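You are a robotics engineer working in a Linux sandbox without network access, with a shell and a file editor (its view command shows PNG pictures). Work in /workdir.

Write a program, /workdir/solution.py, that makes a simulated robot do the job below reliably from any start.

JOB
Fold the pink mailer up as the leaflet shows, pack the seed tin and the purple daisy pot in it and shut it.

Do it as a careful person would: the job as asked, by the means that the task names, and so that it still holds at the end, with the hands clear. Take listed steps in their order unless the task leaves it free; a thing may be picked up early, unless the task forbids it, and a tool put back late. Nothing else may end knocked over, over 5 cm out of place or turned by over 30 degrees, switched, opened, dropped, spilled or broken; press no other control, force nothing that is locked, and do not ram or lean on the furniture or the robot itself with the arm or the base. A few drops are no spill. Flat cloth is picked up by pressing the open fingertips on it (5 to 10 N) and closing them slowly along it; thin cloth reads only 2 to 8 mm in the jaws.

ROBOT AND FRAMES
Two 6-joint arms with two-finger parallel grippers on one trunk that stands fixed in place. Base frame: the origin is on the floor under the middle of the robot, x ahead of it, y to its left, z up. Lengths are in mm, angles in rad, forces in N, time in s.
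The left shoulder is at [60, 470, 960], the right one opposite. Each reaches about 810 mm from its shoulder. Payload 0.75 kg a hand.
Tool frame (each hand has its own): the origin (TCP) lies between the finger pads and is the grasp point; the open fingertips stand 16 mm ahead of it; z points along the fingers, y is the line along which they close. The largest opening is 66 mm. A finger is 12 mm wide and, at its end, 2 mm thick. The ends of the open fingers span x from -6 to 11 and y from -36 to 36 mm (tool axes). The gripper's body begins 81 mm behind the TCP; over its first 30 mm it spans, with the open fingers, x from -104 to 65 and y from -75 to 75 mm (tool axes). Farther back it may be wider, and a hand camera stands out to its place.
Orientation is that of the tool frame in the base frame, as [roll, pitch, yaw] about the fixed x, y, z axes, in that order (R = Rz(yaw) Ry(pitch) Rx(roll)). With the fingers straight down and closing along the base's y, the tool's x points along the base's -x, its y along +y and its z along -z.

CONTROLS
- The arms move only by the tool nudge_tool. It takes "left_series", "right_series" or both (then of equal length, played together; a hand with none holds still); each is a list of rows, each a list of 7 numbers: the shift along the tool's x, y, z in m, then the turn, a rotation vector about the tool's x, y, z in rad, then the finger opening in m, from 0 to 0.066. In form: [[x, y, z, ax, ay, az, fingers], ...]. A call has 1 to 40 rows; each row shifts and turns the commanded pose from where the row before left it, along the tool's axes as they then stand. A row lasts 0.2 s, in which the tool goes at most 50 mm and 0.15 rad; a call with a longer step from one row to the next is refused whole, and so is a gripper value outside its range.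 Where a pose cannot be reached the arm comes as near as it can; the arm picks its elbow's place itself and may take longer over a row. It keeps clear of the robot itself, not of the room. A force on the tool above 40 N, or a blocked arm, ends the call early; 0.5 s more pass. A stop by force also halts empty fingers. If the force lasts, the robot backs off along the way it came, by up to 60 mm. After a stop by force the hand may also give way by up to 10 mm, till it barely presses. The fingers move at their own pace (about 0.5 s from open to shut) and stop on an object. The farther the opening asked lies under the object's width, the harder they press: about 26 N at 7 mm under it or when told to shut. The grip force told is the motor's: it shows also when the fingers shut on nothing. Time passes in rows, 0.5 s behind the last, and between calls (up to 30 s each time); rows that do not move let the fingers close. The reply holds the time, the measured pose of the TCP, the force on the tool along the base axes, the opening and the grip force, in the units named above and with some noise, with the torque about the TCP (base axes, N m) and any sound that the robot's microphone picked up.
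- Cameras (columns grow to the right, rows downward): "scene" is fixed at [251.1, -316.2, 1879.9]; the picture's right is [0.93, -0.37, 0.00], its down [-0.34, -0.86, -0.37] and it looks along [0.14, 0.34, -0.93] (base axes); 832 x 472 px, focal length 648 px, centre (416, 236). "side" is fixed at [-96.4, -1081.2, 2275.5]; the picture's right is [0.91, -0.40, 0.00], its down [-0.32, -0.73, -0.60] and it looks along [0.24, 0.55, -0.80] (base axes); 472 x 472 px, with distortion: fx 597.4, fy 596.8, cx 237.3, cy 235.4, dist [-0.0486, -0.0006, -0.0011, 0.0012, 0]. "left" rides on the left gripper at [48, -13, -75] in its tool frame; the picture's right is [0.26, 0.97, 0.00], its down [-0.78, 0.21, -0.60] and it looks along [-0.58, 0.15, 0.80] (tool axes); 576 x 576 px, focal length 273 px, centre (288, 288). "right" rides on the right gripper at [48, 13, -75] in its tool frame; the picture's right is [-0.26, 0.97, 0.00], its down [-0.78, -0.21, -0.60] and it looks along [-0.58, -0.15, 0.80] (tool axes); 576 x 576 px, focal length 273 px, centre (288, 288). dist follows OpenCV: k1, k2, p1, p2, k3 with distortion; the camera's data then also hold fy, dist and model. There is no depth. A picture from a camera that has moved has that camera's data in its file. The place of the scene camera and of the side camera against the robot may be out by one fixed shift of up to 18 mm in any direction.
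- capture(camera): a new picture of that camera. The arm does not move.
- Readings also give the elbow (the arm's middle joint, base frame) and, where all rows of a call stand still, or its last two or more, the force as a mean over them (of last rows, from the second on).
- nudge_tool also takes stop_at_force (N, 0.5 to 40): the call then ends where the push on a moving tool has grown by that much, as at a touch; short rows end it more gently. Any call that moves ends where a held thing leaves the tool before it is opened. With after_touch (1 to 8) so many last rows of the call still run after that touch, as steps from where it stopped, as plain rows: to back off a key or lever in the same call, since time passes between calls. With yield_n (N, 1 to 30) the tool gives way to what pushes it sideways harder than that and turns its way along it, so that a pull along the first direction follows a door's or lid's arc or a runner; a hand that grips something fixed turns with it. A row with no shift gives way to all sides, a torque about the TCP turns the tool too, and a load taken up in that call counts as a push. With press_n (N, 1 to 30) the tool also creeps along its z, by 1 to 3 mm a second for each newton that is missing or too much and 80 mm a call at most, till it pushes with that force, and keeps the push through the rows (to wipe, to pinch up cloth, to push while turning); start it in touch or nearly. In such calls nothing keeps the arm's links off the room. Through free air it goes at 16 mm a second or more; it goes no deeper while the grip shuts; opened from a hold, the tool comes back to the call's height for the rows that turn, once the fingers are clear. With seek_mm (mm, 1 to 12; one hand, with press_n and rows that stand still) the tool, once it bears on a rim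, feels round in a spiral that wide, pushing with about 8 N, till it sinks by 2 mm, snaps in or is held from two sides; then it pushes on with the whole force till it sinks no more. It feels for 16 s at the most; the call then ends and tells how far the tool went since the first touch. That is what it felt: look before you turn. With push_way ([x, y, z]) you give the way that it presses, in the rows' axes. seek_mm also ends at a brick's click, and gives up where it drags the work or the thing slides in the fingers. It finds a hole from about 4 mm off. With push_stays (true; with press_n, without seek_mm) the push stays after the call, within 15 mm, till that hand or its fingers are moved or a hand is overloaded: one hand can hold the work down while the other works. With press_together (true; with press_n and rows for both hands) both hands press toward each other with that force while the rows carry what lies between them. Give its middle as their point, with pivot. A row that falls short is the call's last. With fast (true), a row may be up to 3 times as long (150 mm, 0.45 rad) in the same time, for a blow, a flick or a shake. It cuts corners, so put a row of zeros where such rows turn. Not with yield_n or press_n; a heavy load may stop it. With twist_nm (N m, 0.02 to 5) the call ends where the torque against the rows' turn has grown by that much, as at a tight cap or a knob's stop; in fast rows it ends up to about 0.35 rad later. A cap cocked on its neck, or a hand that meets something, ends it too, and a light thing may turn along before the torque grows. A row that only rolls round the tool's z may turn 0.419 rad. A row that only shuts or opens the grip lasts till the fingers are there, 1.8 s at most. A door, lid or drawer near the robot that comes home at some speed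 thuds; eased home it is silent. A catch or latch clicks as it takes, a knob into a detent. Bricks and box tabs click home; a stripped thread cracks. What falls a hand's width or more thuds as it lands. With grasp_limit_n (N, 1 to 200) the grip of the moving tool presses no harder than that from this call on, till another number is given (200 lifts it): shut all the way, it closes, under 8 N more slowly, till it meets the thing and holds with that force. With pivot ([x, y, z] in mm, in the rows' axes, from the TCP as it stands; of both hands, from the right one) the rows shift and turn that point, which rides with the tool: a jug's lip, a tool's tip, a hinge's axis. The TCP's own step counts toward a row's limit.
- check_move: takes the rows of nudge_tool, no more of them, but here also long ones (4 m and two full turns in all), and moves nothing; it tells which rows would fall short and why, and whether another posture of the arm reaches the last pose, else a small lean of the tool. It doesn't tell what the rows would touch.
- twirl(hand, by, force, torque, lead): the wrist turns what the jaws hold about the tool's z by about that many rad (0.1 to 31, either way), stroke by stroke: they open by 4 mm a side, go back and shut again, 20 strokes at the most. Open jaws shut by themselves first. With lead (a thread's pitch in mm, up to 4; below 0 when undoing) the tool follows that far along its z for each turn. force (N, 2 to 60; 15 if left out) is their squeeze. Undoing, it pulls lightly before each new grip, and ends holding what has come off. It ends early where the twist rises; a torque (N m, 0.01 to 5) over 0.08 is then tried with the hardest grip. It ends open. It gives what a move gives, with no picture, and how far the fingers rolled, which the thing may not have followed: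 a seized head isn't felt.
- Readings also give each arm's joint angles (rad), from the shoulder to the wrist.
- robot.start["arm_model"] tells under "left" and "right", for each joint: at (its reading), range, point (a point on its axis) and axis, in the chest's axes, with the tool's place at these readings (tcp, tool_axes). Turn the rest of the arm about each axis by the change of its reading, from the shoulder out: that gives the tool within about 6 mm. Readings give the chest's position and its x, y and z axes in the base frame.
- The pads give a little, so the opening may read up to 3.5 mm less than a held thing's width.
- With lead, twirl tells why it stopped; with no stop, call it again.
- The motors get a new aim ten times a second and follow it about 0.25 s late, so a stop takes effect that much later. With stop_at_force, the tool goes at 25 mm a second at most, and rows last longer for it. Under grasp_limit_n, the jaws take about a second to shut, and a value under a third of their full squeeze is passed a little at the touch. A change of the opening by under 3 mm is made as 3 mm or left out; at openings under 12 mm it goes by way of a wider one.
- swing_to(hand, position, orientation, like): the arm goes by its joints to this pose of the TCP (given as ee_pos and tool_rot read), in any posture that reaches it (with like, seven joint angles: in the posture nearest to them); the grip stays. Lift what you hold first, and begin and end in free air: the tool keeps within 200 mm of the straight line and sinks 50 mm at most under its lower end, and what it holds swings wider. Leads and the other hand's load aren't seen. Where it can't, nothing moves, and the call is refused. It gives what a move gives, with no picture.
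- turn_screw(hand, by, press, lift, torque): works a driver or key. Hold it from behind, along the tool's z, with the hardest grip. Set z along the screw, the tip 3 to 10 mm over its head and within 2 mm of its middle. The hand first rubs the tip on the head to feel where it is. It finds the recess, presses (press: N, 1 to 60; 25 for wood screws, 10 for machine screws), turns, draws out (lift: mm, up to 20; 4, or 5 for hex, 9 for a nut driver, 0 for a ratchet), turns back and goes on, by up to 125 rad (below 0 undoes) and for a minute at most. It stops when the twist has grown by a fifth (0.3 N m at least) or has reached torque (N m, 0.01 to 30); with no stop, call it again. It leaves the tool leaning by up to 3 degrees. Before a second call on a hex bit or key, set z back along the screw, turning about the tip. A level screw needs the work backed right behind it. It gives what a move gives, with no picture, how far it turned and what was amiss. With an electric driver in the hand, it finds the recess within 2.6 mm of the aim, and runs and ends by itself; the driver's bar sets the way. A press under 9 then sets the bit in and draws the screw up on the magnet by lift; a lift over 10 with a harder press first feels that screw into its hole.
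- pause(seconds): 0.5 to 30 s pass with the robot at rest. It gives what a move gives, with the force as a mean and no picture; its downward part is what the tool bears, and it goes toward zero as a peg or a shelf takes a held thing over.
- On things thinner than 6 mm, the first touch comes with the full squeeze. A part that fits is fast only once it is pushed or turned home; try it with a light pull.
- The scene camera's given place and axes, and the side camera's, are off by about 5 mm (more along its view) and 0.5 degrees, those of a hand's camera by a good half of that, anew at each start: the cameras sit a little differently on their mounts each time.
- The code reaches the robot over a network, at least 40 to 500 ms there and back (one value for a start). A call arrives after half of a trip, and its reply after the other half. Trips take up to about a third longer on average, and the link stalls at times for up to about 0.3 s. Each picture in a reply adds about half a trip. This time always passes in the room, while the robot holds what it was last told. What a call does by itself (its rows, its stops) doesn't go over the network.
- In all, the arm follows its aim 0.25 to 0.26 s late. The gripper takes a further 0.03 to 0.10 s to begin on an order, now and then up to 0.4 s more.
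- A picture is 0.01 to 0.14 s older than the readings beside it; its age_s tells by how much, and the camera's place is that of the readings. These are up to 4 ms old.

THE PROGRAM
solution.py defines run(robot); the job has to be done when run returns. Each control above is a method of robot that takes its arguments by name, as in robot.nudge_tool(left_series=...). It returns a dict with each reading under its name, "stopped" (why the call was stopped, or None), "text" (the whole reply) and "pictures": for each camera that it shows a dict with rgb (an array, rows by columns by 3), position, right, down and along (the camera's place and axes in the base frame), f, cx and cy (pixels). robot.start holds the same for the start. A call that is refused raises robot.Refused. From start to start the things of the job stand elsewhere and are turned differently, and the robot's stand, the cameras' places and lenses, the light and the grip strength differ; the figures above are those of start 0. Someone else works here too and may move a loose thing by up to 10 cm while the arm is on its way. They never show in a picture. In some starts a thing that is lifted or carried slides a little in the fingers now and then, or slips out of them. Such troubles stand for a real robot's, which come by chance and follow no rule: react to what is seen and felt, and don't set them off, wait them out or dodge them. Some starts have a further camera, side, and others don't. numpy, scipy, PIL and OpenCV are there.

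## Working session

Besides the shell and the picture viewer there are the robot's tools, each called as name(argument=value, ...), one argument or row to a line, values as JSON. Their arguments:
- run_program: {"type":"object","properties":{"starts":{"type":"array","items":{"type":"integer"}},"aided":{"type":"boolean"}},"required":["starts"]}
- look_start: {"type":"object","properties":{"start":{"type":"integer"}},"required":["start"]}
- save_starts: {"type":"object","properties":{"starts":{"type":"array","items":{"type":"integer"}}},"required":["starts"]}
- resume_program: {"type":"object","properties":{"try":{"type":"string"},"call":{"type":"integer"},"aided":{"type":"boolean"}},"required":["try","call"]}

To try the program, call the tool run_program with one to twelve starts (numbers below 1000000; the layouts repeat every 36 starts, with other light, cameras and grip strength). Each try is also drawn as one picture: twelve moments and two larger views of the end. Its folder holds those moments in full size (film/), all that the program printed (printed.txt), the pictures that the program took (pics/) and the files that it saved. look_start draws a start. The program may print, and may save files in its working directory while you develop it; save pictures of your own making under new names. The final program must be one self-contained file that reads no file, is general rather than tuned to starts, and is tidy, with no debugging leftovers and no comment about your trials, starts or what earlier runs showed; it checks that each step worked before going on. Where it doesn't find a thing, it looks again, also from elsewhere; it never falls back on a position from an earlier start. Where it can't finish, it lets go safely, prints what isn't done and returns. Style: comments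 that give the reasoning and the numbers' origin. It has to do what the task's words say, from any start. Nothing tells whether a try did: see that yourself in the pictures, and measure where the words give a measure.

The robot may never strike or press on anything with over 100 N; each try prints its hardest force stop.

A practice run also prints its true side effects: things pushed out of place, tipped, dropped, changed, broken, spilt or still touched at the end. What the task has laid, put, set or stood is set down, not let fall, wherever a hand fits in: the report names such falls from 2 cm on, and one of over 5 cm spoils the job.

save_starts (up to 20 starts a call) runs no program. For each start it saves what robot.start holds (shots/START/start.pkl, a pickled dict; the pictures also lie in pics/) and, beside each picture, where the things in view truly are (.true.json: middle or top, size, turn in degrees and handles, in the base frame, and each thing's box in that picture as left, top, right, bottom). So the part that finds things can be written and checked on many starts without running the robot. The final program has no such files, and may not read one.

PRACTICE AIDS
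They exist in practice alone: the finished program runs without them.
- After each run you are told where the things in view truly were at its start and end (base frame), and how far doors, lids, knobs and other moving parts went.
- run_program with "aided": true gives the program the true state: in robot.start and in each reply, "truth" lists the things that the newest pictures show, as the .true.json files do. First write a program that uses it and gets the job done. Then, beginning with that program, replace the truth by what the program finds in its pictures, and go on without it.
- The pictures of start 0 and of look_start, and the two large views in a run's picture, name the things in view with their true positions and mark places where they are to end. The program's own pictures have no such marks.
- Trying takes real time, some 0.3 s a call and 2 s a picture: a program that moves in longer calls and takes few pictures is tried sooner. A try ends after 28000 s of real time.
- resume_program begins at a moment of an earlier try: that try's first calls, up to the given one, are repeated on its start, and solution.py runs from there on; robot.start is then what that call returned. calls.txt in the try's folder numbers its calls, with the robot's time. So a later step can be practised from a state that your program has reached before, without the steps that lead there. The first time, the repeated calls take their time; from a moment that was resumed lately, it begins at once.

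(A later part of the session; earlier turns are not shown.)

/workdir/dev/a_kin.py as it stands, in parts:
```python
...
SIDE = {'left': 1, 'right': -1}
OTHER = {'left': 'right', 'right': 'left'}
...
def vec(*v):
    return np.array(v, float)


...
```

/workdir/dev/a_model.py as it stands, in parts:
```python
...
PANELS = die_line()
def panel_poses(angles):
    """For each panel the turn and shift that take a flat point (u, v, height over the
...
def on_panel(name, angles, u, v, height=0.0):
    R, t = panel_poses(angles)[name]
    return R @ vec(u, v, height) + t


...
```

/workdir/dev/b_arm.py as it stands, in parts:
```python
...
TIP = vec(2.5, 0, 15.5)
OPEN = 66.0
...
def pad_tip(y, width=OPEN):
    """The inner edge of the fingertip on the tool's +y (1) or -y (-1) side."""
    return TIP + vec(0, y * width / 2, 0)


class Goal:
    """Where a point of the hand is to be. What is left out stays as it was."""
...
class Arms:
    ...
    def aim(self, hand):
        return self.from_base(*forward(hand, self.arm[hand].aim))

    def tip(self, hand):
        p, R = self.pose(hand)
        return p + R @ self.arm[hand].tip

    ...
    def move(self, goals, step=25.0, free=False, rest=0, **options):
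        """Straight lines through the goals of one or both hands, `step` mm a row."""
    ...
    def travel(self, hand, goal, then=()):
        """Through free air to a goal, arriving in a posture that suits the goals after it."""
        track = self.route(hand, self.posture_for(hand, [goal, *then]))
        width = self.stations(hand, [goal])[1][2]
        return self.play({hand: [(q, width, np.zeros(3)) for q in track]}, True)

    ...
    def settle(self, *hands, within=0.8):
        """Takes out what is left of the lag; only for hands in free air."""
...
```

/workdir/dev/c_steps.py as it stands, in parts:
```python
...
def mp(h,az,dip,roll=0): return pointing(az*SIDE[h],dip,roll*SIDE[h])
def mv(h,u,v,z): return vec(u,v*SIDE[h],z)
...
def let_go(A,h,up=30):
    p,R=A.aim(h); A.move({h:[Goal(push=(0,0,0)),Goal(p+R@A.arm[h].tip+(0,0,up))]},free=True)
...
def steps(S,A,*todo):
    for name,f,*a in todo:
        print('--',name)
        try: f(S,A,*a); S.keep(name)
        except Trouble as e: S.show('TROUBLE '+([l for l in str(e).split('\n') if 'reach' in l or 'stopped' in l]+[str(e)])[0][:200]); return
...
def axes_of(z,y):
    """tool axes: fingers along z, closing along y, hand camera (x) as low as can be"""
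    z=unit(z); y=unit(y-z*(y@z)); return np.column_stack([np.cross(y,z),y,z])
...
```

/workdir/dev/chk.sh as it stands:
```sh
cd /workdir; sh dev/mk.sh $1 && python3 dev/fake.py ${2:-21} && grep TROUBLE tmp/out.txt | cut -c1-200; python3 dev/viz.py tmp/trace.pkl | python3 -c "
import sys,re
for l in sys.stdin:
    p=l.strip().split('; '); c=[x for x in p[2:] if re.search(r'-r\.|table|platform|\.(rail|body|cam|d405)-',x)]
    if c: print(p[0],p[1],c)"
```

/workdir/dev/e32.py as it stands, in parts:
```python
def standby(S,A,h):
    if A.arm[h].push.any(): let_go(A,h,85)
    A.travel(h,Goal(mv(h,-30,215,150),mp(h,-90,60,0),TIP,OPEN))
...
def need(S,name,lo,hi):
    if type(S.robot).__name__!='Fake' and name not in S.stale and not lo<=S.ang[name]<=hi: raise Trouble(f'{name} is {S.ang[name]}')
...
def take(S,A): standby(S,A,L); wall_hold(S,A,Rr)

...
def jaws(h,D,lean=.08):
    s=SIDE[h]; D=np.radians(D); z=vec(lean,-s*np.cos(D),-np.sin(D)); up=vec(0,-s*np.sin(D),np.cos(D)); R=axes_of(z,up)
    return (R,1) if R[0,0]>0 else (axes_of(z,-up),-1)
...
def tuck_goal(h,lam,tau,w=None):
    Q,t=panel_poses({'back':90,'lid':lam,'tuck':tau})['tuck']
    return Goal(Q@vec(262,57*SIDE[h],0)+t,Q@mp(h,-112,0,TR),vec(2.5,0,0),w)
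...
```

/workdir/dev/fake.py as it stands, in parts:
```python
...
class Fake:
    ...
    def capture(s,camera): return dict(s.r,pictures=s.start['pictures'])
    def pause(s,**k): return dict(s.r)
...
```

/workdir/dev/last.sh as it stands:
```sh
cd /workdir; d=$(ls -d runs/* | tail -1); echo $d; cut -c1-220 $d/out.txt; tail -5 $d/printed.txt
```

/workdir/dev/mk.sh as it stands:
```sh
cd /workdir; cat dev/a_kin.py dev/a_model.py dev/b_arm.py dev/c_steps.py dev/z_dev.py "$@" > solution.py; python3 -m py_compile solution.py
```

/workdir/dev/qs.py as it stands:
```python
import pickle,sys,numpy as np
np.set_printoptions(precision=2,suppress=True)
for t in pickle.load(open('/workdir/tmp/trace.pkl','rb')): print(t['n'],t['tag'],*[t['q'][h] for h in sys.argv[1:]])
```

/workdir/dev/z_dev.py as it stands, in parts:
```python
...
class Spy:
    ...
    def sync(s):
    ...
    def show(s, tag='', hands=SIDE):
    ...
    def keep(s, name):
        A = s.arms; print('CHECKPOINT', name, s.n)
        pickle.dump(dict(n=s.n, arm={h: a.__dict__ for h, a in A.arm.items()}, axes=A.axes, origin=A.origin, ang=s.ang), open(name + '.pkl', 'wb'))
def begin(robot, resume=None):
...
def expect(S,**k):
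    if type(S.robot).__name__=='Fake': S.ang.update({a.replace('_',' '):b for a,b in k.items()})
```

```bash
cd /workdir; cat dev/viz.py; cat runs/055_start21/out.txt | cut -c1-250; ls runs/055_start21
```

```text
"""viz.py trace.pkl out.png idx...   draws states and lists contacts"""
import sys, pickle
exec(open('/workdir/dev/a_kin.py').read()); rv=turn
exec(open('/workdir/dev/a_model.py').read())
from scipy.spatial import ConvexHull
def boxpts(x,y,z): return np.array([[a,b,c] for a in x for b in y for c in z],float)
def hand_parts(h,w):
    P={}
    for s in(1,-1):
        st=[(16,-1.5,6.5,2),(0,-7,11,8.5),(-20,-17,18,18.5),(-50,-30,29,29),(-70,-30,29,29)]
        pts=np.array([[x,s*(w/2+y),z] for z,x0,x1,t in st for x in(x0,x1) for y in(0,t)],float)
        P['tip%+d'%s]=pts[:8]; P['fing%+d'%s]=pts[4:]
    P['rail']=boxpts((-22,22),(-76,76),(-95,-70)); P['body']=boxpts((-32,32),(-42,42),(-210,-95))
    P['cam']=boxpts((22,58),(-13*SIDE[h]-11,-13*SIDE[h]+11),(-95,-70)); P['d405']=boxpts((-125,-32),(-23,23),(-130,-88))
    return P
def panel_pts(step=3):
    S={}
    for n,(_,_,_,poly) in PANELS.items():
        a=np.array(poly,'f4'); g=np.mgrid[a[:,0].min():a[:,0].max():step,a[:,1].min():a[:,1].max():step].reshape(2,-1).T
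        g=[p for p in g if cv2.pointPolygonTest(a,(float(p[0]),float(p[1])),False)>=0]
        for p,q in zip(a,np.roll(a,-1,0)): g+=list(np.linspace(p,q,int(np.linalg.norm(q-p)/1.5)+2))
        S[n]=np.c_[np.array(g),np.zeros(len(g))]
    return S
PP=panel_pts()
def placed(st):
    Rb,tb=np.eye(3),vec(0,0,0)
    if st.get('box'):
        ax,o=st['frame']; Rb=ax.T@yawed(np.radians(st['box'][1])); tb=ax.T@(st['box'][0]-o); tb[2]=0
    return {n:(Rb@Q,Rb@t+tb) for n,(Q,t) in panel_poses(st['ang']).items()}
def contacts(st,within=3):
    out=[]; poses=placed(st); H={}
    for h,(p,R,w) in st['hands'].items():
        for k,pts in hand_parts(h,w).items():
            X=pts@R.T+p; eq=ConvexHull(X).equations; H[h,k]=(X,eq)
            if X[:,2].min()<within and not k.startswith('tip'): out.append(f'{h[0]}.{k}-table {X[:,2].min():.0f}')
            ax,o=st['frame']; B=X@ax.T+o; d=np.maximum(B[:,0]-160,B[:,2]-830).min()
            if d<15: out.append(f'{h[0]}.{k}-platform {d:.0f}')
            for n,(Q,t) in poses.items():
                Y=PP[n]@Q.T+t; d=(Y@eq[:,:3].T+eq[:,3]).max(1); i=d.argmin()
                if d[i]-1.4<within: out.append(f'{h[0]}.{k}-{n} {d[i]-1.4:.0f}')
    for (h,k),(X,eq) in H.items():
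        for (h2,k2),(X2,eq2) in H.items():
            if h=='left' and h2=='right':
                d=max((X2@eq[:,:3].T+eq[:,3]).min(0).max(),(X@eq2[:,:3].T+eq2[:,3]).min(0).max())
                if d<15: out.append(f'l.{k}-r.{k2} {d:.0f}')
    return out
def draw(st,az,el,size=330,scale=.75,centre=(0,0,80)):
    V=pointing(az,el); V=np.column_stack([-V[:,1],V[:,0],V[:,2]]); im=np.full((size,size,3),255,np.uint8); Z=np.full((size,size),1e9); yy,xx=np.mgrid[:size,:size]
    def face(X,col,edge=True):
        Y=(X-centre)@V*scale; Y[:,:2]+=size/2; n=np.cross(Y[1]-Y[0],Y[2]-Y[0]); n/=np.linalg.norm(n)+1e-9
        m=np.zeros((size,size),np.uint8); P=np.round(Y[:,:2]*8).astype('i4'); cv2.fillPoly(m,[P],1,shift=3)
        if edge: cv2.polylines(m,[P],True,2,shift=3)
        i=np.nonzero(m); d=np.clip(Y[0,2]-((xx[i]-Y[0,0])*n[0]+(yy[i]-Y[0,1])*n[1])/(n[2] if abs(n[2])>1e-3 else 1e-3),Y[:,2].min(),Y[:,2].max())
        k=d<Z[i]; i=(i[0][k],i[1][k]); Z[i]=d[k]; im[i]=np.where((m[i]==2)[:,None],60,np.array(col)*(.55+.45*abs(n@unit((.3,.5,.8)))))
    for n,(Q,t) in placed(st).items(): face(np.c_[PANELS[n][3],np.zeros(len(PANELS[n][3]))]@Q.T+t,(120,200,255) if 'ear' in n else (200,180,255))
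    for h,(p,R,w) in st['hands'].items():
        for k,pts in hand_parts(h,w).items():
            X=pts@R.T+p
            for s in ConvexHull(X).simplices: face(X[s],(230,150,90) if h=='left' else (110,200,110),False)
    cv2.putText(im,f"{st.get('n','')} {st['tag']}",(2,12),0,.45,(0,0,0),1); return im
if __name__=='__main__':
    T=pickle.load(open(sys.argv[1],'rb')); a=sys.argv[2:]
    idx=[i for i,s in enumerate(T) if not a or str(s['n']) in a]
    for i in idx: print(T[i]['n'],T[i]['tag'],*contacts(T[i]),sep='; ')
    if a: cv2.imwrite('/workdir/tmp/a.png',np.vstack([np.hstack([draw(T[i],*v) for i in idx]) for v in((0,10),(-90,10),(0,89))]))
-- pack
308 at |r [ 134.4 -251.3    9.3] e[ 1.  -1.3  1.3] F[2 2 3] box[0 0 1] -0 0 front=90 back=89 lid=-10 LO=90 LT=81 LI=98 LFE=90 LBE=90 RO=90 RT=81 RI=98 RFE=90 RBE=90 RW=-1
309 grip |r [ 133.9 -251.3    6.5] e[ 0.5 -1.4 -1.5] F[1 0 4] w49.0 box[0 0 1] -0 0
313 over |r [ 17.2 -44.4  97.6] e[ 30.2 -25.4  -1.2] F[ -1 -14   4] w48.8 box[-42 110   3] 8 1 back=91 lid=-2 LW=-21 RW=13
315 down |r [ -4.9 -12.5  14.2] e[0.1 6.5 4.9] F[0 1 3] w49.0 box[-147  176   54] 6 37 front=125 lid=-3 LW=-4 RO=66 RW=-1
[ -3.6 -11.9  16. ]
316 open |r [ -4.4 -13.4  12.8] e[0.6 5.6 3.5] F[2 2 2] w56.0 box[-147  176   54] 7 38 RO=65
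317 off |r [-20.3  -7.9 104.3] e[-3.8  5.5  1.6] F[ 1  1 -4] w56.0 box[-126  164    8] 11 7 front=98 back=90 LO=89 RO=90 RW=-2
[ -3.7 -12.9   9. ]
322 at |r [ 215.6 -172.1   21.5] e[-1.3 -0.7 -0.5] F[2 2 2] box[-126  164    8] 11 7 front=97 LO=90 RO=91
323 grip |r [ 213.7 -174.6   15. ] e[-3.1 -3.2 -7. ] F[-4 -2  1] w40.5 box[-126  164    8] 11 7
327 over |r [ 10.2  24.2 106.8] e[-0.8 -1.8 -6. ] F[ -7 -12  -1] w40.5 box[-127  173    7] 9 6 lid=-4 LO=89 RO=90 RW=-1
329 down |r [38.3 23.9 40.3] e[19.3 -2.1 17. ] F[ 0 -5  8] w40.5 box[-147  182   21] 3 19 front=109 lid=-14 tuck=5 LO=90 RO=89 RW=-11
[43.  25.1 42. ]
330 open |r [38.6 24.4 39.9] e[19.6 -1.6 16.6] F[6 4 9] w47.5 box[-147  182   21] 3 19 tuck=6
331 off |r [ 26.2  26.6 133.7] e[-0.4  2.2  3.8] F[ 0  0 -4] w47.5 box[-145  186    7] -0 6 front=96 lid=-12 tuck=1 RO=90 RW=-1
[58.8 19.5 18. ]
CHECKPOINT pack 332
-- flapsL
332 TROUBLE the left arm cannot reach [315.  333.8 965.6] |l [116.2  29.7 151.4] e[1.  0.3 1.4] F[0 0 1] |r [ 118.4 -398.9  150.3] e[1.2 1.7 0.3] F[ 6  3 -2] box[0 0 7] -0 5
calls.txt
film
film.png
out.txt
pack.pkl
printed.txt
solution.py
trace.pkl
```

resume_program(
  try="054_start21",
  call=299,
  aided=true,
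)

```text
start 21: the program ran to its end; ended at 857 s after 83 calls; force stops 0; side effects: none; picture: runs/056_start21/film.png
truly, at the start (base frame, mm): pink mailer middle [344.0, 71.0, 741.0], turned -89.0 degrees; seed tin middle [460.0, -129.0, 749.0], turned 55.0 degrees; pink mailer inside top [348.0, 71.0, 743.0], turned -89.0 degrees; purple daisy pot middle [611.0, -109.0, 758.0], turned -142.0 degrees; pink mailer left back ear middle [427.0, 176.0, 741.0], turned to 0.0 degrees (shut 90.0, open 0.0); pink mailer left outer wall middle [342.0, 187.0, 741.0], turned to -0.0 degrees (shut 90.0, open 0.0); pink mailer left wall top middle [341.0, 223.0, 741.0], turned to 0.0 degrees (shut 90.0, open 0.0); pink mailer back wall middle [430.0, 73.0, 741.0], turned to -0.0 degrees (shut 90.0, open 0.0); pink mailer left inner wall middle [341.0, 258.0, 741.0], turned to 0.0 degrees (shut 90.0, open 0.0); pink mailer left front ear middle [257.0, 174.0, 741.0], turned to -0.0 degrees (shut 90.0, open 0.0); pink mailer left lid wing middle [514.0, 170.0, 741.0], turned to 0.0 degrees (shut 90.0, open 0.0); pink mailer front wall middle [258.0, 70.0, 741.0], turned to -0.0 degrees (shut 90.0, open 0.0); pink mailer lid middle [515.0, 74.0, 741.0], turned to -0.0 degrees (shut 90.0, open 0.0); pink mailer right back ear middle [430.0, -31.0, 741.0], turned to 0.0 degrees (shut 90.0, open 0.0); pink mailer right outer wall middle [345.0, -45.0, 741.0], turned to -0.0 degrees (shut 90.0, open 0.0); pink mailer right lid wing middle [517.0, -22.0, 741.0], turned to 0.0 degrees (shut 90.0, open 0.0)
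truly, at the end (base frame, mm): pink mailer middle [443.0, 87.0, 741.0], turned -96.0 degrees; seed tin middle [464.0, 60.0, 752.0], turned 38.0 degrees; pink mailer inside top [447.0, 86.0, 743.0], turned -96.0 degrees; purple daisy pot middle [476.0, 109.0, 761.0], turned -134.0 degrees; pink mailer tuck flap middle [459.0, 85.0, 929.0], turned to 40.7 degrees (shut 90.0, open 0.0); pink mailer lid middle [489.0, 82.0, 858.0], turned to 8.9 degrees (shut 90.0, open 0.0); pink mailer right wall top middle [434.0, 7.0, 806.0], turned to 93.8 degrees (shut 90.0, open 0.0); pink mailer front wall middle [390.0, 93.0, 774.0], turned to 90.1 degrees (shut 90.0, open 0.0); pink mailer right lid wing middle [470.0, -11.0, 857.0], turned to 19.4 degrees (shut 90.0, open 0.0); pink mailer left wall top middle [452.0, 167.0, 807.0], turned to 86.5 degrees (shut 90.0, open 0.0); pink mailer left lid wing middle [485.0, 174.0, 856.0], turned to 36.8 degrees (shut 90.0, open 0.0); pink mailer right front ear middle [404.0, 11.0, 773.0], turned to 90.0 degrees (shut 90.0, open 0.0); pink mailer right inner wall middle [435.0, 11.0, 774.0], turned to 85.5 degrees (shut 90.0, open 0.0); pink mailer right outer wall middle [434.0, 4.0, 774.0], turned to 89.6 degrees (shut 90.0, open 0.0); pink mailer left front ear middle [422.0, 170.0, 773.0], turned to 89.5 degrees (shut 90.0, open 0.0); pink mailer back wall middle [497.0, 81.0, 774.0], turned to 90.1 degrees (shut 90.0, open 0.0)
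truly, parts that move: pink mailer left back ear turns from 90 (shut) to 0 (open) degrees: 0 at the start, 0 to 89.5 on the way, 89.5 at the end; pink mailer left outer wall turns from 90 (shut) to 0 (open) degrees: -0 at the start, -0 to 89.6 on the way, 89.6 at the end; pink mailer left wall top turns from 90 (shut) to 0 (open) degrees: 0 at the start, 0 to 86.5 on the way, 86.5 at the end; pink mailer back wall turns from 90 (shut) to 0 (open) degrees: -0 at the start, -0 to 91.2 on the way, 90.1 at the end; pink mailer left inner wall turns from 90 (shut) to 0 (open) degrees: 0 at the start, 0 to 97.9 on the way, 92.9 at the end; pink mailer left front ear turns from 90 (shut) to 0 (open) degrees: -0 at the start, -0 to 89.5 on the way, 89.5 at the end; pink mailer left lid wing turns from 90 (shut) to 0 (open) degrees: 0 at the start, -0.3 to 95.8 on the way, 36.8 at the end; pink mailer front wall turns from 90 (shut) to 0 (open) degrees: -0 at the start, -0 to 90.2 on the way, 90.1 at the end
```

```bash
cd /workdir; sh dev/last.sh | cut -c1-230
```

```text
runs/056_start21
-- pack
308 at |r [ 134.4 -250.1    9.6] e[ 1.  -0.2  1.6] F[1 1 2] box[0 0 1] -0 0 front=90 back=89 lid=-10 LO=90 LT=81 LI=98 LFE=90 LBE=90 RO=90 RT=81 RI=98 RFE=90 RBE=90 RW=-1
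309 grip |r [ 133.7 -251.6    5.2] e[ 0.3 -1.7 -2.8] F[-1 -1  2] w49.0 box[0 0 1] -0 0
310 over |r [-12.8 -19.1  88.1] e[ 0.2 -0.1 -0.7] F[ -6 -11   0] w49.0 box[0 0 1] -0 0 LO=89
312 down |r [ -4.  -16.3  11.5] e[1.  2.7 2.2] F[1 2 2] w49.0 box[0 0 1] -0 0 LO=90
[ -1.8 -15.   15. ]
313 open |r [ -4.2 -16.9   9.6] e[0.8 2.1 0.3] F[1 3 1] w56.0 box[0 0 1] -0 0
314 off |r [-16.4 -15.5 102.2] e[-0.1  1.4  2.6] F[ 1  0 -4] w56.0 box[0 0 1] -0 0 LO=89
[ -2.8 -17.   12. ]
319 at |r [ 214.  -173.9   16.3] e[-2.9 -2.5 -5.7] F[0 0 2] box[0 0 1] -0 0 LO=90
320 grip |r [ 213.1 -174.    12.4] e[-3.7 -2.6 -9.6] F[-9 -5  1] w39.4 box[0 0 1] -0 0
324 over |r [  9.8  24.1 101.3] e[-1.2 -1.9 -1.5] F[ -7 -12   0] w38.7 box[0 0 1] -0 0 RO=89
326 down |r [20.6 27.4 20.9] e[ 1.6  1.4 -2.4] F[2 4 2] w38.7 box[0 0 1] -0 0 RO=90
[23.1 29.  27. ]
327 open |r [19.9 26.6 19.9] e[ 0.9  0.6 -3.4] F[-5 -9  2] w46.8 box[0 0 1] -0 0
328 off |r [  9.8  26.  114.5] e[ 1.9 -0.6  4.6] F[ 1  1 -4] w46.6 box[0 0 1] -0 0 RO=89
[24.1 28.9 21. ]
CHECKPOINT pack 329
-- flapsL
332 pinched |l [ 71.6  56.6 208.7] e[ 2.6 -0.4  0.1] F[ 7 -3 -4] w1.8 box[ 2 -2  3] -0 2 front=89 back=90 lid=-8 RO=90
333 rolled |l [ 27.6  57.  154. ] e[-2.3 -0.  -1. ] F[-3  2  4] w1.8 box[60 -2  7] -0 5 front=90 back=91 lid=20 tuck=87
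337 swept |r [ 56.5 -79.7 129.7] e[ 22.1 -18.2  -1.1] F[-3 -8  3] box[10  6  4] -2 1 back=90 lid=0 tuck=53 LO=91 RW=38
339 off |r [  53.5 -149.1  142. ] e[ 2.1 -2.1  2.4] F[ 7  2 -4] box[12 -5  5] -3 2 front=88 back=92 lid=1 tuck=51 LO=90 RW=16
341 free |l [ 20.5 107.2 209.7] e[ 2.3 -0.4  1.6] F[ 5 -3 -4] w39.8 box[14 -4  1] -2 0 front=90 back=90 tuck=43
CHECKPOINT flapsL 341
-- flapsR
344 pinched |r [ 39.  -54.9 201. ] e[-2.7  2.1 -0. ] F[-5 -4  1] w2.0 box[ 1 -2  4] 1 2 lid=0 tuck=39
347 swept |l [ 41.   68.4 129.1] e[ 6.6  6.9 -1.7] F[-5  5  2] box[ 7 -6  3] 1 1 lid=-1 LW=96 RO=89
349 off |l [ 53.3 146.1 139.2] e[2.4 1.1 1.4] F[ 6 -3 -5] box[11 -4  2] 1 0 back=91 tuck=38 LW=48
351 free |r [  31.  -105.8  220.6] e[0.2 1.4 2.7] F[ 6  5 -3] w40.0 box[11 -4  1] 1 0 back=90 lid=0 RO=90
CHECKPOINT flapsR 351
-- wings
357 in |l [ 24.3  70.7 127.4] e[-1.6  2.6 -0.9] F[ 6 -2 -4] |r [ 28.8 -67.2 143.7] e[ 2.9  0.9 15.4] F[2 0 5] box[19 28 10] -7 10 back=79 lid=20 LW=49 RW=39
358 10 |l [ 14.9  70.3 124.1] e[-0.8  2.1  1.5] F[ 5 -3 -5] |r [ 16.8 -65.9 139.2] e[ 1.2  2.2 16.6] F[2 1 4] box[24 30  2] -7 0 back=91 lid=17 LW=47 RW=32
359 24 |l [  0.8  70.1 112. ] e[-2.4  2.   0.4] F[1 0 4] |r [  6.6 -63.2 127.3] e[ 3.4  4.9 15.7] F[-1  0 16] box[28 32  5] -6 2 back=90 lid=25 LT=86 LI=93 LW=45 RT=85 RI=94 RW=42
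360 36 |l [ -5.5  70.  101.1] e[-0.4  1.8  1. ] F[1 0 2] |r [  4.4 -64.3 125.3] e[ 9.5  3.8 25.2] F[ 0 -2 22] box[28 32  6] -6 3 lid=27 LW=41 RT=90 RW=43
361 48 |l [-11.7  69.8  86. ] e[-0.9  1.7 -1.1] F[1 0 3] |r [  3.5 -62.3 123.9] e[14.4  5.9 36.8] F[-2 -3 29] box[28 32  5] -6 2 lid=28 LW=38 RT=94 RW=42
362 off |l [-15.  104.1  99.1] e[-3.3 -0.7  1.1] F[ 4 -3 -5] |r [ -1.  -96.1 131.1] e[-4.6  1.2 -4.8] F[ 4  2 -5] box[25 30  1] -6 0 LW=37 RI=86 RW=20 lid? tuck?
CHECKPOINT wings 362
-- shut
368 (np.float64(27.700000000000003), 37.8) |r [-13.5  -3.1 168. ] e[ 5.2 -3.1 -5.9] F[-1 -3  1] box[ 5 13  1] 0 0 lid=9 tuck=41 RW=19
369 (np.float64(27.700000000000003), 80) |r [-18.2  -5.1 150.8] e[ 4.2 -5.1 -3.1] F[0 1 2] box[ 5 13  1] 0 0
370 (np.float64(28.700000000000003), 100) |r [-22.8  -1.9 138.5] e[-2.5 -1.9 -5. ] F[1 3 3] box[ 5 13  1] 0 0
371 (50, 118) |r [-32.6  -4.5 103.8] e[ 2.9 -4.5 -3.2] F[1 1 3] box[ 5 13  1] 0 0
372 (57, 120) |r [-35.3  -4.2  91.3] e[ 3.5 -4.2 -4.3] F[1 1 3] box[ 5 13  1] 0 0
373 (63, 116) |r [-40.1  -3.5  82.2] e[ 3.2 -3.5 -3.8] F[1 3 2] box[ 5 13  1] 0 0
374 (69, 110) |r [-44.5  -3.2  72.7] e[ 3.2 -3.2 -3.2] F[1 1 3] box[ 5 13  1] 0 0 tuck?
375 let |r [-60.5  -6.2  76.5] e[ 4.  -3.  -2.3] F[ 3 11 -5] box[ 5 13  1] 0 0
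CHECKPOINT entered 375
377 82 |r [-29.2  -5.6  77.9] e[ 4.5 -5.6 -3.9] F[1 2 3] box[ 5 13  1] 0 0
378 90 |r [-32.8  -6.3  62.9] e[ 2.2 -6.3 -6.5] F[-1 -4  2] box[ 5 13  1] 0 0 tuck?
379 pressed |r [-33.3  -6.6  60.5] e[ 1.7 -6.6 -8.9] F[-1 -6 13] box[ 5 13  2] 0 0 tuck?
380 off |r [-32.1   1.2 130.4] e[2.9 1.2 1. ] F[ 0  0 -5] box[ 5 13  1] 0 0
382 end |r [-32.2   2.7 135.6] e[2.8 2.7 6.2] F[ 2  4 -2] box[ 5 13  1] 0 0
CHECKPOINT shut 382
```

```bash
cd /workdir; head -n -3 dev/e32.py > dev/e33.py; cat >> dev/e33.py <<'EOF'
def ridge_hold(S,A,h,F=16,u=-5):
    R,y=jaws(h,52,.1); A.travel(h,Goal(mv(h,u,90,100),R,TIP,0),[Goal(mv(h,u,80,60))]); A.move({h:Goal(mv(h,u,79.5,76))},free=True); A.settle(h)
    A.move({h:[Goal(mv(h,u,79.5,69)),Goal(push=(0,0,-F))]},step=3); S.show('ridge',[h]); S.sync()
def tuck_roll(S,A,h):
    S.watch=['lid','tuck']; lam=S.ang['lid']+S.ang['back']-90; g=tuck_goal(h,lam,S.ang['tuck'],50); way=[tuck_goal(h,-6,a) for a in range(0,136,15)]
    A.travel(h,Goal(g.point-45*g.axes[:,2],g.axes,g.tip,50),way); A.move({h:g},free=True); A.move({h:tuck_goal(h,-6,S.ang['tuck'],0)},rest=3); S.show('pinched',[h])
    A.move({h:way[:5]}); S.show('60',[h]); A.move({h:way[5:]}); S.show('rolled',[h]); need(S,'tuck',115,150); A.move({h:way[-2:4:-1]}); expect(S,tuck=75,lid=-6)
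    A.move({h:Goal(width=36)},rest=2); A.move({h:Goal(A.tip(h)-55*A.aim(h)[1][:,2])}); S.show('free',[h]); S.sync()
def wing_fold(S,A,h,r=33,tilt=14):
    panel=h+' wing'; S.watch=[panel,'lid']; Q,t=panel_poses({**S.ang,panel:0})[panel]; c=Q@vec(158,72*SIDE[h],0)+t; n=Q[:,2]; axis=Q@vec(*PANELS[panel][2],0); d=np.cross(n,axis)
    up=axis*np.sign(axis[2]); z=-d*np.cos(np.radians(tilt))-up*np.sin(np.radians(tilt)); R=axes_of(z,n); y=1
    if R[2,0]>0: R=axes_of(z,-n); y=-1
    def P(a,r,off): a=np.radians(a); return c+r*(np.cos(a)*d+np.sin(a)*n)+off*(np.sin(a)*d-np.cos(a)*n)
    def G(a,off=2.4):
        p=P(a,r,off); w=float(np.clip((p-c)@n+1.4+np.interp(a,[110,135],[8,0]),0,OPEN)) if a>=90 else r+10
        return Goal(p,R,pad_tip(y,w),w)
    sweep=[G(a,4) for a in(0,15,30,45,60,75,90)]; g=G(0,26)
    A.travel(h,Goal(g.point-45*z,R,g.tip,g.width),sweep+[G(154)]); A.move({h:g},free=True); A.settle(h)
    A.move({h:sweep[:4]}); S.show('45',[h]); A.move({h:sweep[4:]}); S.show('90',[h])
    A.move({h:[G(a) for a in(105,120)]}); S.show('120',[h]); A.move({h:[G(a) for a in(132,144,154)]}); S.show('154',[h])
    A.move({h:Goal(width=0,tip=TIP)},rest=2); S.show('shut',[h])
    A.move({h:[G(a) for a in(150,135,120,100,90)]+[G(90,25)]}); S.show('off',[h])
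    A.move({h:Goal(A.tip(h)-35*z)}); expect(S,**{panel:93}); S.show('away',[h]); need(S,panel,82,110); S.sync()
def other_side(S,A): let_go(A,Rr,40); standby(S,A,Rr); S.sync(); ridge_hold(S,A,L)
def shut(S,A,h):
    S.watch=['lid','tuck']; lam,tau=S.ang['lid']+S.ang['back']-90,S.ang['tuck']
    way=[(lam,tau),(8,tau),(20,tau+3),(32,88),(42,100),(50,114),(57,120),(63,116),(69,110)]
    A.travel(h,tuck_push(h,lam,tau,25),[tuck_push(h,*x) for x in way]); A.settle(h)
    for x in way: A.move({h:tuck_push(h,*x)},step=6); S.show(str(np.round(x)),[h])
    A.move({h:Goal(A.tip(h)+(-20,0,6))},step=6); S.show('let',[h]); S.keep('entered')
    def top(a,off=3): return Goal(on_panel('lid',{'back':90,'lid':a},208,0,-off))
    A.move({h:[Goal(A.tip(h)+(0,0,70)),top(58,20)]}); A.move({h:[top(a) for a in(60,66,74,82)]},step=5); S.show('82',[h]); A.move({h:top(90)},step=3); S.show('90',[h])
    A.move({h:Goal(push=(0,0,-10))},rest=2); S.show('pressed',[h]); let_go(A,h,60); S.show('off',[h]); let_go(A,OTHER[h],60); A.take(S.pause(seconds=10)); S.capture(camera='scene'); S.show('end',[h])
def tuck_push(h,lam,tau,off=3.5,r=26):
    return Goal(on_panel('tuck',{'back':90,'lid':lam,'tuck':tau},223.7+r,0,-off),mp(h,-40,np.interp(lam,[0,50],[70,42]),0),TIP,0)
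def run(robot):
    S,A=begin(robot,'056_start21/pack')
    steps(S,A,('hold',ridge_hold,Rr),('tuck',tuck_roll,L),('wingL',wing_fold,L),('other',other_side),('wingR',wing_fold,Rr),('shut',shut,Rr))
EOF
sh dev/chk.sh dev/e33.py; grep -c . tmp/out.txt
```

```text
PATH 350 {'r.tip+1-right outer': 1, 'r.tip+1-right top': -1, 'r.tip+1-right inner': 0, 'r.tip-1-right top': 0, 'r.tip-1-right inner': 0}
dry ok 34 73.2
363 TROUBLE the right arm cannot reach [436.1  52.8 958.6] |l [-5.  79.5 69. ] e[ 0. -0. -0.] F[0 0 0] |r [  27.3 -131.   117.3] e[ 0. -0.  0.] F[0 1 0] w42.4 lid? tuck?
346 154 ['l.rail-left wing -8']
347 shut ['l.rail-left wing -8']
360 154 ['r.rail-right wing -8']
361 shut ['r.rail-right wing -8']
32
```

```bash
cd /workdir; sed -i 's/mp(h,-40,np.interp(lam,\[0,50\],\[70,42\]),0)/mp(h,-40,np.interp(lam,[0,50],[52,42]),0)/' dev/e33.py; sh dev/chk.sh dev/e33.py; python3 dev/qs.py right | tail -22
```

```text
PATH 350 {'r.tip+1-right outer': 1, 'r.tip+1-right top': -1, 'r.tip+1-right inner': 0, 'r.tip-1-right top': 0, 'r.tip-1-right inner': 0}
PATH 380 {'l.tip+1-left top': 0, 'l.tip+1-left inner': 0, 'l.tip-1-left outer': 1, 'l.tip-1-left top': -1, 'l.tip-1-left inner': 0}
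dry ok 51 104.69999999999999
346 154 ['l.rail-left wing -8']
347 shut ['l.rail-left wing -8']
360 154 ['r.rail-right wing -8']
361 shut ['r.rail-right wing -8']
357 45 [ 0.49  0.82  1.59 -1.42 -1.11  0.87]
358 90 [ 0.55  0.81  1.59 -1.38 -1.07  0.87]
359 120 [ 0.58  0.83  1.54 -1.36 -1.04  0.89]
360 154 [ 0.6   0.86  1.49 -1.37 -1.02  0.92]
361 shut [ 0.6   0.86  1.49 -1.37 -1.02  0.92]
362 off [ 0.51  0.79  1.64 -1.39 -1.1   0.84]
363 away [ 0.44  0.74  1.71 -1.44 -1.15  0.82]
365 [-7. 75.] [ 1.01  0.63  1.19 -0.26  0.69  0.42]
366 [ 8 75] [ 1.06  0.56  1.34 -0.36  0.61  0.55]
367 [20 78] [ 1.11  0.53  1.46 -0.51  0.51  0.73]
368 [32 88] [ 1.14  0.52  1.57 -0.74  0.42  0.99]
369 [ 42 100] [ 1.17  0.54  1.63 -0.99  0.37  1.26]
370 [ 50 114] [ 1.17  0.57  1.66 -1.22  0.34  1.5 ]
371 [ 57 120] [ 1.18  0.59  1.67 -1.31  0.33  1.6 ]
372 [ 63 116] [ 1.19  0.61  1.68 -1.38  0.33  1.68]
373 [ 69 110] [ 1.2   0.63  1.69 -1.46  0.34  1.77]
374 let [ 1.24  0.59  1.73 -1.45  0.37  1.79]
376 82 [ 1.17  0.63  1.66 -1.4   0.32  1.69]
377 90 [ 1.17  0.66  1.67 -1.49  0.32  1.78]
378 pressed [ 1.17  0.66  1.67 -1.49  0.32  1.78]
379 off [ 1.17  0.53  1.65 -1.09  0.36  1.37]
382 end [ 1.17  0.53  1.65 -1.09  0.36  1.37]
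```

resume_program(
  try="056_start21",
  call=329,
  aided=true,
)

```text
start 21: the program ran to its end; ended at 827 s after 44 calls; force stops 0; side effects: gift box left roll is still touched; picture: runs/057_start21/film.png
truly, at the start (base frame, mm): pink mailer middle [344.0, 71.0, 741.0], turned -89.0 degrees; seed tin middle [460.0, -129.0, 749.0], turned 55.0 degrees; pink mailer inside top [348.0, 71.0, 743.0], turned -89.0 degrees; purple daisy pot middle [611.0, -109.0, 758.0], turned -142.0 degrees; pink mailer left back ear middle [427.0, 176.0, 741.0], turned to 0.0 degrees (shut 90.0, open 0.0); pink mailer left outer wall middle [342.0, 187.0, 741.0], turned to -0.0 degrees (shut 90.0, open 0.0); pink mailer left wall top middle [341.0, 223.0, 741.0], turned to 0.0 degrees (shut 90.0, open 0.0); pink mailer back wall middle [430.0, 73.0, 741.0], turned to -0.0 degrees (shut 90.0, open 0.0); pink mailer left inner wall middle [341.0, 258.0, 741.0], turned to 0.0 degrees (shut 90.0, open 0.0); pink mailer left front ear middle [257.0, 174.0, 741.0], turned to -0.0 degrees (shut 90.0, open 0.0); pink mailer left lid wing middle [514.0, 170.0, 741.0], turned to 0.0 degrees (shut 90.0, open 0.0); pink mailer front wall middle [258.0, 70.0, 741.0], turned to -0.0 degrees (shut 90.0, open 0.0); pink mailer lid middle [515.0, 74.0, 741.0], turned to -0.0 degrees (shut 90.0, open 0.0); pink mailer right back ear middle [430.0, -31.0, 741.0], turned to 0.0 degrees (shut 90.0, open 0.0); pink mailer right outer wall middle [345.0, -45.0, 741.0], turned to -0.0 degrees (shut 90.0, open 0.0); pink mailer right lid wing middle [517.0, -22.0, 741.0], turned to 0.0 degrees (shut 90.0, open 0.0)
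truly, at the end (base frame, mm): pink mailer middle [370.0, 46.0, 745.0], turned -98.0 degrees; seed tin middle [367.0, 30.0, 756.0], turned 36.0 degrees; pink mailer inside top [374.0, 45.0, 746.0], turned -98.0 degrees; purple daisy pot middle [399.0, 72.0, 763.0], turned -137.0 degrees; pink mailer left wall top middle [382.0, 127.0, 806.0], turned to 90.9 degrees (shut 90.0, open 0.0); pink mailer left outer wall middle [382.0, 130.0, 774.0], turned to 89.6 degrees (shut 90.0, open 0.0); pink mailer left inner wall middle [381.0, 123.0, 775.0], turned to 89.4 degrees (shut 90.0, open 0.0); pink mailer left front ear middle [352.0, 130.0, 773.0], turned to 89.7 degrees (shut 90.0, open 0.0); pink mailer left lid wing middle [407.0, 117.0, 858.0], turned to 92.1 degrees (shut 90.0, open 0.0); pink mailer right lid wing middle [401.0, -50.0, 865.0], turned to 13.8 degrees (shut 90.0, open 0.0); pink mailer front wall middle [317.0, 54.0, 777.0], turned to 90.2 degrees (shut 90.0, open 0.0); pink mailer lid middle [420.0, 43.0, 862.0], turned to 2.3 degrees (shut 90.0, open 0.0); pink mailer back wall middle [423.0, 39.0, 777.0], turned to 91.0 degrees (shut 90.0, open 0.0); pink mailer right wall top middle [360.0, -31.0, 813.0], turned to 81.1 degrees (shut 90.0, open 0.0); pink mailer tuck flap middle [391.0, 50.0, 924.0], turned to 66.5 degrees (shut 90.0, open 0.0); pink mailer right outer wall middle [359.0, -36.0, 780.0], turned to 89.7 degrees (shut 90.0, open 0.0)
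truly, parts that move: pink mailer left back ear turns from 90 (shut) to 0 (open) degrees: 0 at the start, 0 to 90 on the way, 89.9 at the end; pink mailer left outer wall turns from 90 (shut) to 0 (open) degrees: -0 at the start, -0 to 90.4 on the way, 89.6 at the end; pink mailer left wall top turns from 90 (shut) to 0 (open) degrees: 0 at the start, 0 to 90.9 on the way, 90.9 at the end; pink mailer back wall turns from 90 (shut) to 0 (open) degrees: -0 at the start, -0 to 91.2 on the way, 91 at the end; pink mailer left inner wall turns from 90 (shut) to 0 (open) degrees: 0 at the start, 0 to 97.9 on the way, 89.4 at the end; pink mailer left front ear turns from 90 (shut) to 0 (open) degrees: -0 at the start, -0 to 90 on the way, 89.7 at the end; pink mailer left lid wing turns from 90 (shut) to 0 (open) degrees: 0 at the start, -0.3 to 172 on the way, 92.1 at the end; pink mailer front wall turns from 90 (shut) to 0 (open) degrees: -0 at the start, -0 to 90.2 on the way, 90.2 at the end
```

```bash
cd /workdir; sh dev/last.sh | cut -c1-200
```

```text
runs/057_start21
-- hold
335 ridge |r [ -2.9 -80.1  67.5] e[ 2.1 -0.6 -1.5] F[ 4  2 17] box[0 0 2] -0 0 front=90 back=89 lid=-10 LO=90 LT=81 LI=98 LFE=90 LBE=90 RO=90 RT=81 RI=98 RFE=90 RBE=90 RW=-1
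CHECKPOINT hold 335
-- tuck
338 pinched |l [ 68.   56.3 203.4] e[-0.9 -0.7 -5.2] F[ 7 -4 -6] w2.0 box[ 0 -1  2] 0 0 back=90 lid=-6 tuck=-1 LO=89
339 60 |l [ 31.1  56.4 190.8] e[-2.9 -0.6 -2.2] F[ 1 -1  1] w2.0 box[ 0 -1  2] -1 0 lid=0 tuck=51 LO=90
340 rolled |l [ 34.1  57.  148.8] e[-1.1  0.   2.4] F[-3  3  5] w2.0 box[ 0 -1  2] -1 0 lid=-2 tuck=130
343 free |l [ 10.7 107.8 194.3] e[-0.7  0.2  1.8] F[ 4 -3 -5] w35.8 box[ 1 -1  2] -1 0 lid=-7 tuck=67
CHECKPOINT tuck 343
-- wingL
349 45 |l [ 41.2 102.1 106.5] e[ 3.7  3.9 -1. ] F[ 7  0 -6] w42.7 box[-1  0  2] 1 1 back=91 LW=31 lid?
350 90 |l [ 31.5  82.5 108. ] e[ 6.4  6.5 -0.8] F[-1  4 -3] w42.8 box[-1 -1  3] 1 1 lid=-4 LW=72
351 120 |l [ 35.5  62.9 109.9] e[7.2 5.3 1.4] F[-3  4  2] w35.8 box[-1 -1  3] 1 1 back=90 lid=-8 LW=114
352 154 |l [ 46.7  47.1 107.9] e[5.3 3.7 0.8] F[-4  5  3] w16.0 box[ 0 -1  3] 1 1 lid=-9 LW=153
353 shut |l [ 55.8  45.9 106.4] e[5.5 2.5 0.3] F[-3  5  2] w5.4 box[-1 -1  2] 1 1 back=91 lid=-7 LW=172
354 off |l [ 24.5  98.5 108. ] e[-0.6  1.5 -0.8] F[ 4 -2 -6] w42.3 box[-1 -1  1] 1 0 back=90 LW=92 lid?
355 away |l [ 25.6 133.7 115.5] e[ 0.2  1.3 -0.9] F[ 5 -1 -6] w42.3 box[-1 -1  1] 1 0 lid?
CHECKPOINT wingL 355
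-- other
361 ridge |l [-6.  78.5 68.3] e[-1.  -1.  -0.7] F[ 1 -2 18] box[0 0 1] -0 0 lid=-8 LT=82 RO=89
CHECKPOINT other 361
-- wingR
367 45 |r [  45.9 -106.4  107.1] e[ 6.8 -8.3 -0.9] F[ 9  1 -6] w42.7 box[0 0 2] -0 0 back=91 LT=84 LI=96 RO=90 RW=21 lid?
368 90 |r [ 43.6 -91.1 108.2] e[ 16.9 -15.1  -1.6] F[-4 -8  4] w42.7 box[-1  0  3] -0 1 LT=87 LI=93 RW=34 lid?
369 120 |r [ 50.5 -74.8 107.1] e[ 20.6 -17.2  -2.2] F[-4 -7  4] w35.3 box[-1  0  3] -0 1 lid=6 LT=89 LI=91 RW=24
370 154 |r [ 58.9 -56.1 107.3] e[ 16.  -12.7  -0.1] F[-4 -7  4] w18.2 box[-1  0  3] -0 1 lid=5 LT=90
371 shut |r [ 61.6 -50.4 103.9] e[ 9.8 -7.  -2.2] F[-2 -5  2] box[-1  0  2] -0 0 lid=3 LI=90
372 off |r [ 30.  -97.1 113.3] e[ 3.2 -0.1  3.5] F[ 7  3 -6] w42.8 box[-17  -4   5] -10 2 lid=2 LT=91 LI=89 RW=14
373 away |r [  34.2 -130.3  125.6] e[3.  0.8 4. ] F[ 7  3 -6] w42.8 box[-17  -4   5] -10 2 RO=91
373 TROUBLE right wing is 13.8 |l [-8.3 77.8 67.6] e[-3.3 -1.8 -1.4] F[ 0 -2 18] |r [  34.2 -130.3  125.6] e[3.  0.8 4. ] F[ 7  3 -6] w42.8 box[-17  -4   5] -10 2
```

```bash
cd /workdir; python3 dev/viz.py runs/057_start21/trace.pkl 349 350 367 368 369; ls runs/057_start21/film; tail -22 runs/057_start21/calls.txt | cut -c1-100 | head -14
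```

```text
349; 45; l.tip-1-left wing -0; l.fing-1-left wing 2; r.tip+1-right outer -1; r.tip+1-right top -2; r.tip+1-right inner 1; r.tip-1-right outer 2; r.tip-1-right top -1; r.tip-1-right inner 0
350; 90; l.tip-1-left wing 0; r.tip+1-right outer -1; r.tip+1-right top -1; r.tip+1-right inner 1; r.tip-1-right outer 2; r.tip-1-right top -1; r.tip-1-right inner -0
367; 45; l.tip+1-left top -0; l.tip+1-left inner 0; l.tip-1-left outer 0; l.tip-1-left top -1; l.tip-1-left inner 0; r.tip+1-right wing -3; r.fing+1-right wing -4
368; 90; l.tip+1-left outer 3; l.tip+1-left top 0; l.tip+1-left inner 1; l.tip-1-left outer -0; l.tip-1-left top -1; l.tip-1-left inner 1; r.tip+1-right wing -3; r.fing+1-right wing -2
369; 120; l.tip+1-left outer 2; l.tip+1-left top 0; l.tip+1-left inner 1; l.tip-1-left outer -0; l.tip-1-left top -1; l.tip-1-left inner 1; l.rail-tuck 2; r.tip+1-lid 1; r.tip+1-right wing 0; r.fing+1-right wing -1
00_663s.png
01_663s.png
02_699s.png
03_699s.png
04_742s.png
05_742s.png
06_783s.png
07_783s.png
08_824s.png
09_824s.png
10_827s.png
11_827s.png
352 787.5 s nudge_tool
353 789.2 s nudge_tool
354 791.4 s nudge_tool
355 792.6 s nudge_tool
356 794.7 s nudge_tool
357 799.2 s nudge_tool
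358 804.0 s nudge_tool
359 805.2 s nudge_tool
360 806.3 s nudge_tool
361 808.6 s nudge_tool
362 811.9 s nudge_tool
363 813.1 s nudge_tool
364 814.1 s nudge_tool
365 815.3 s nudge_tool
```

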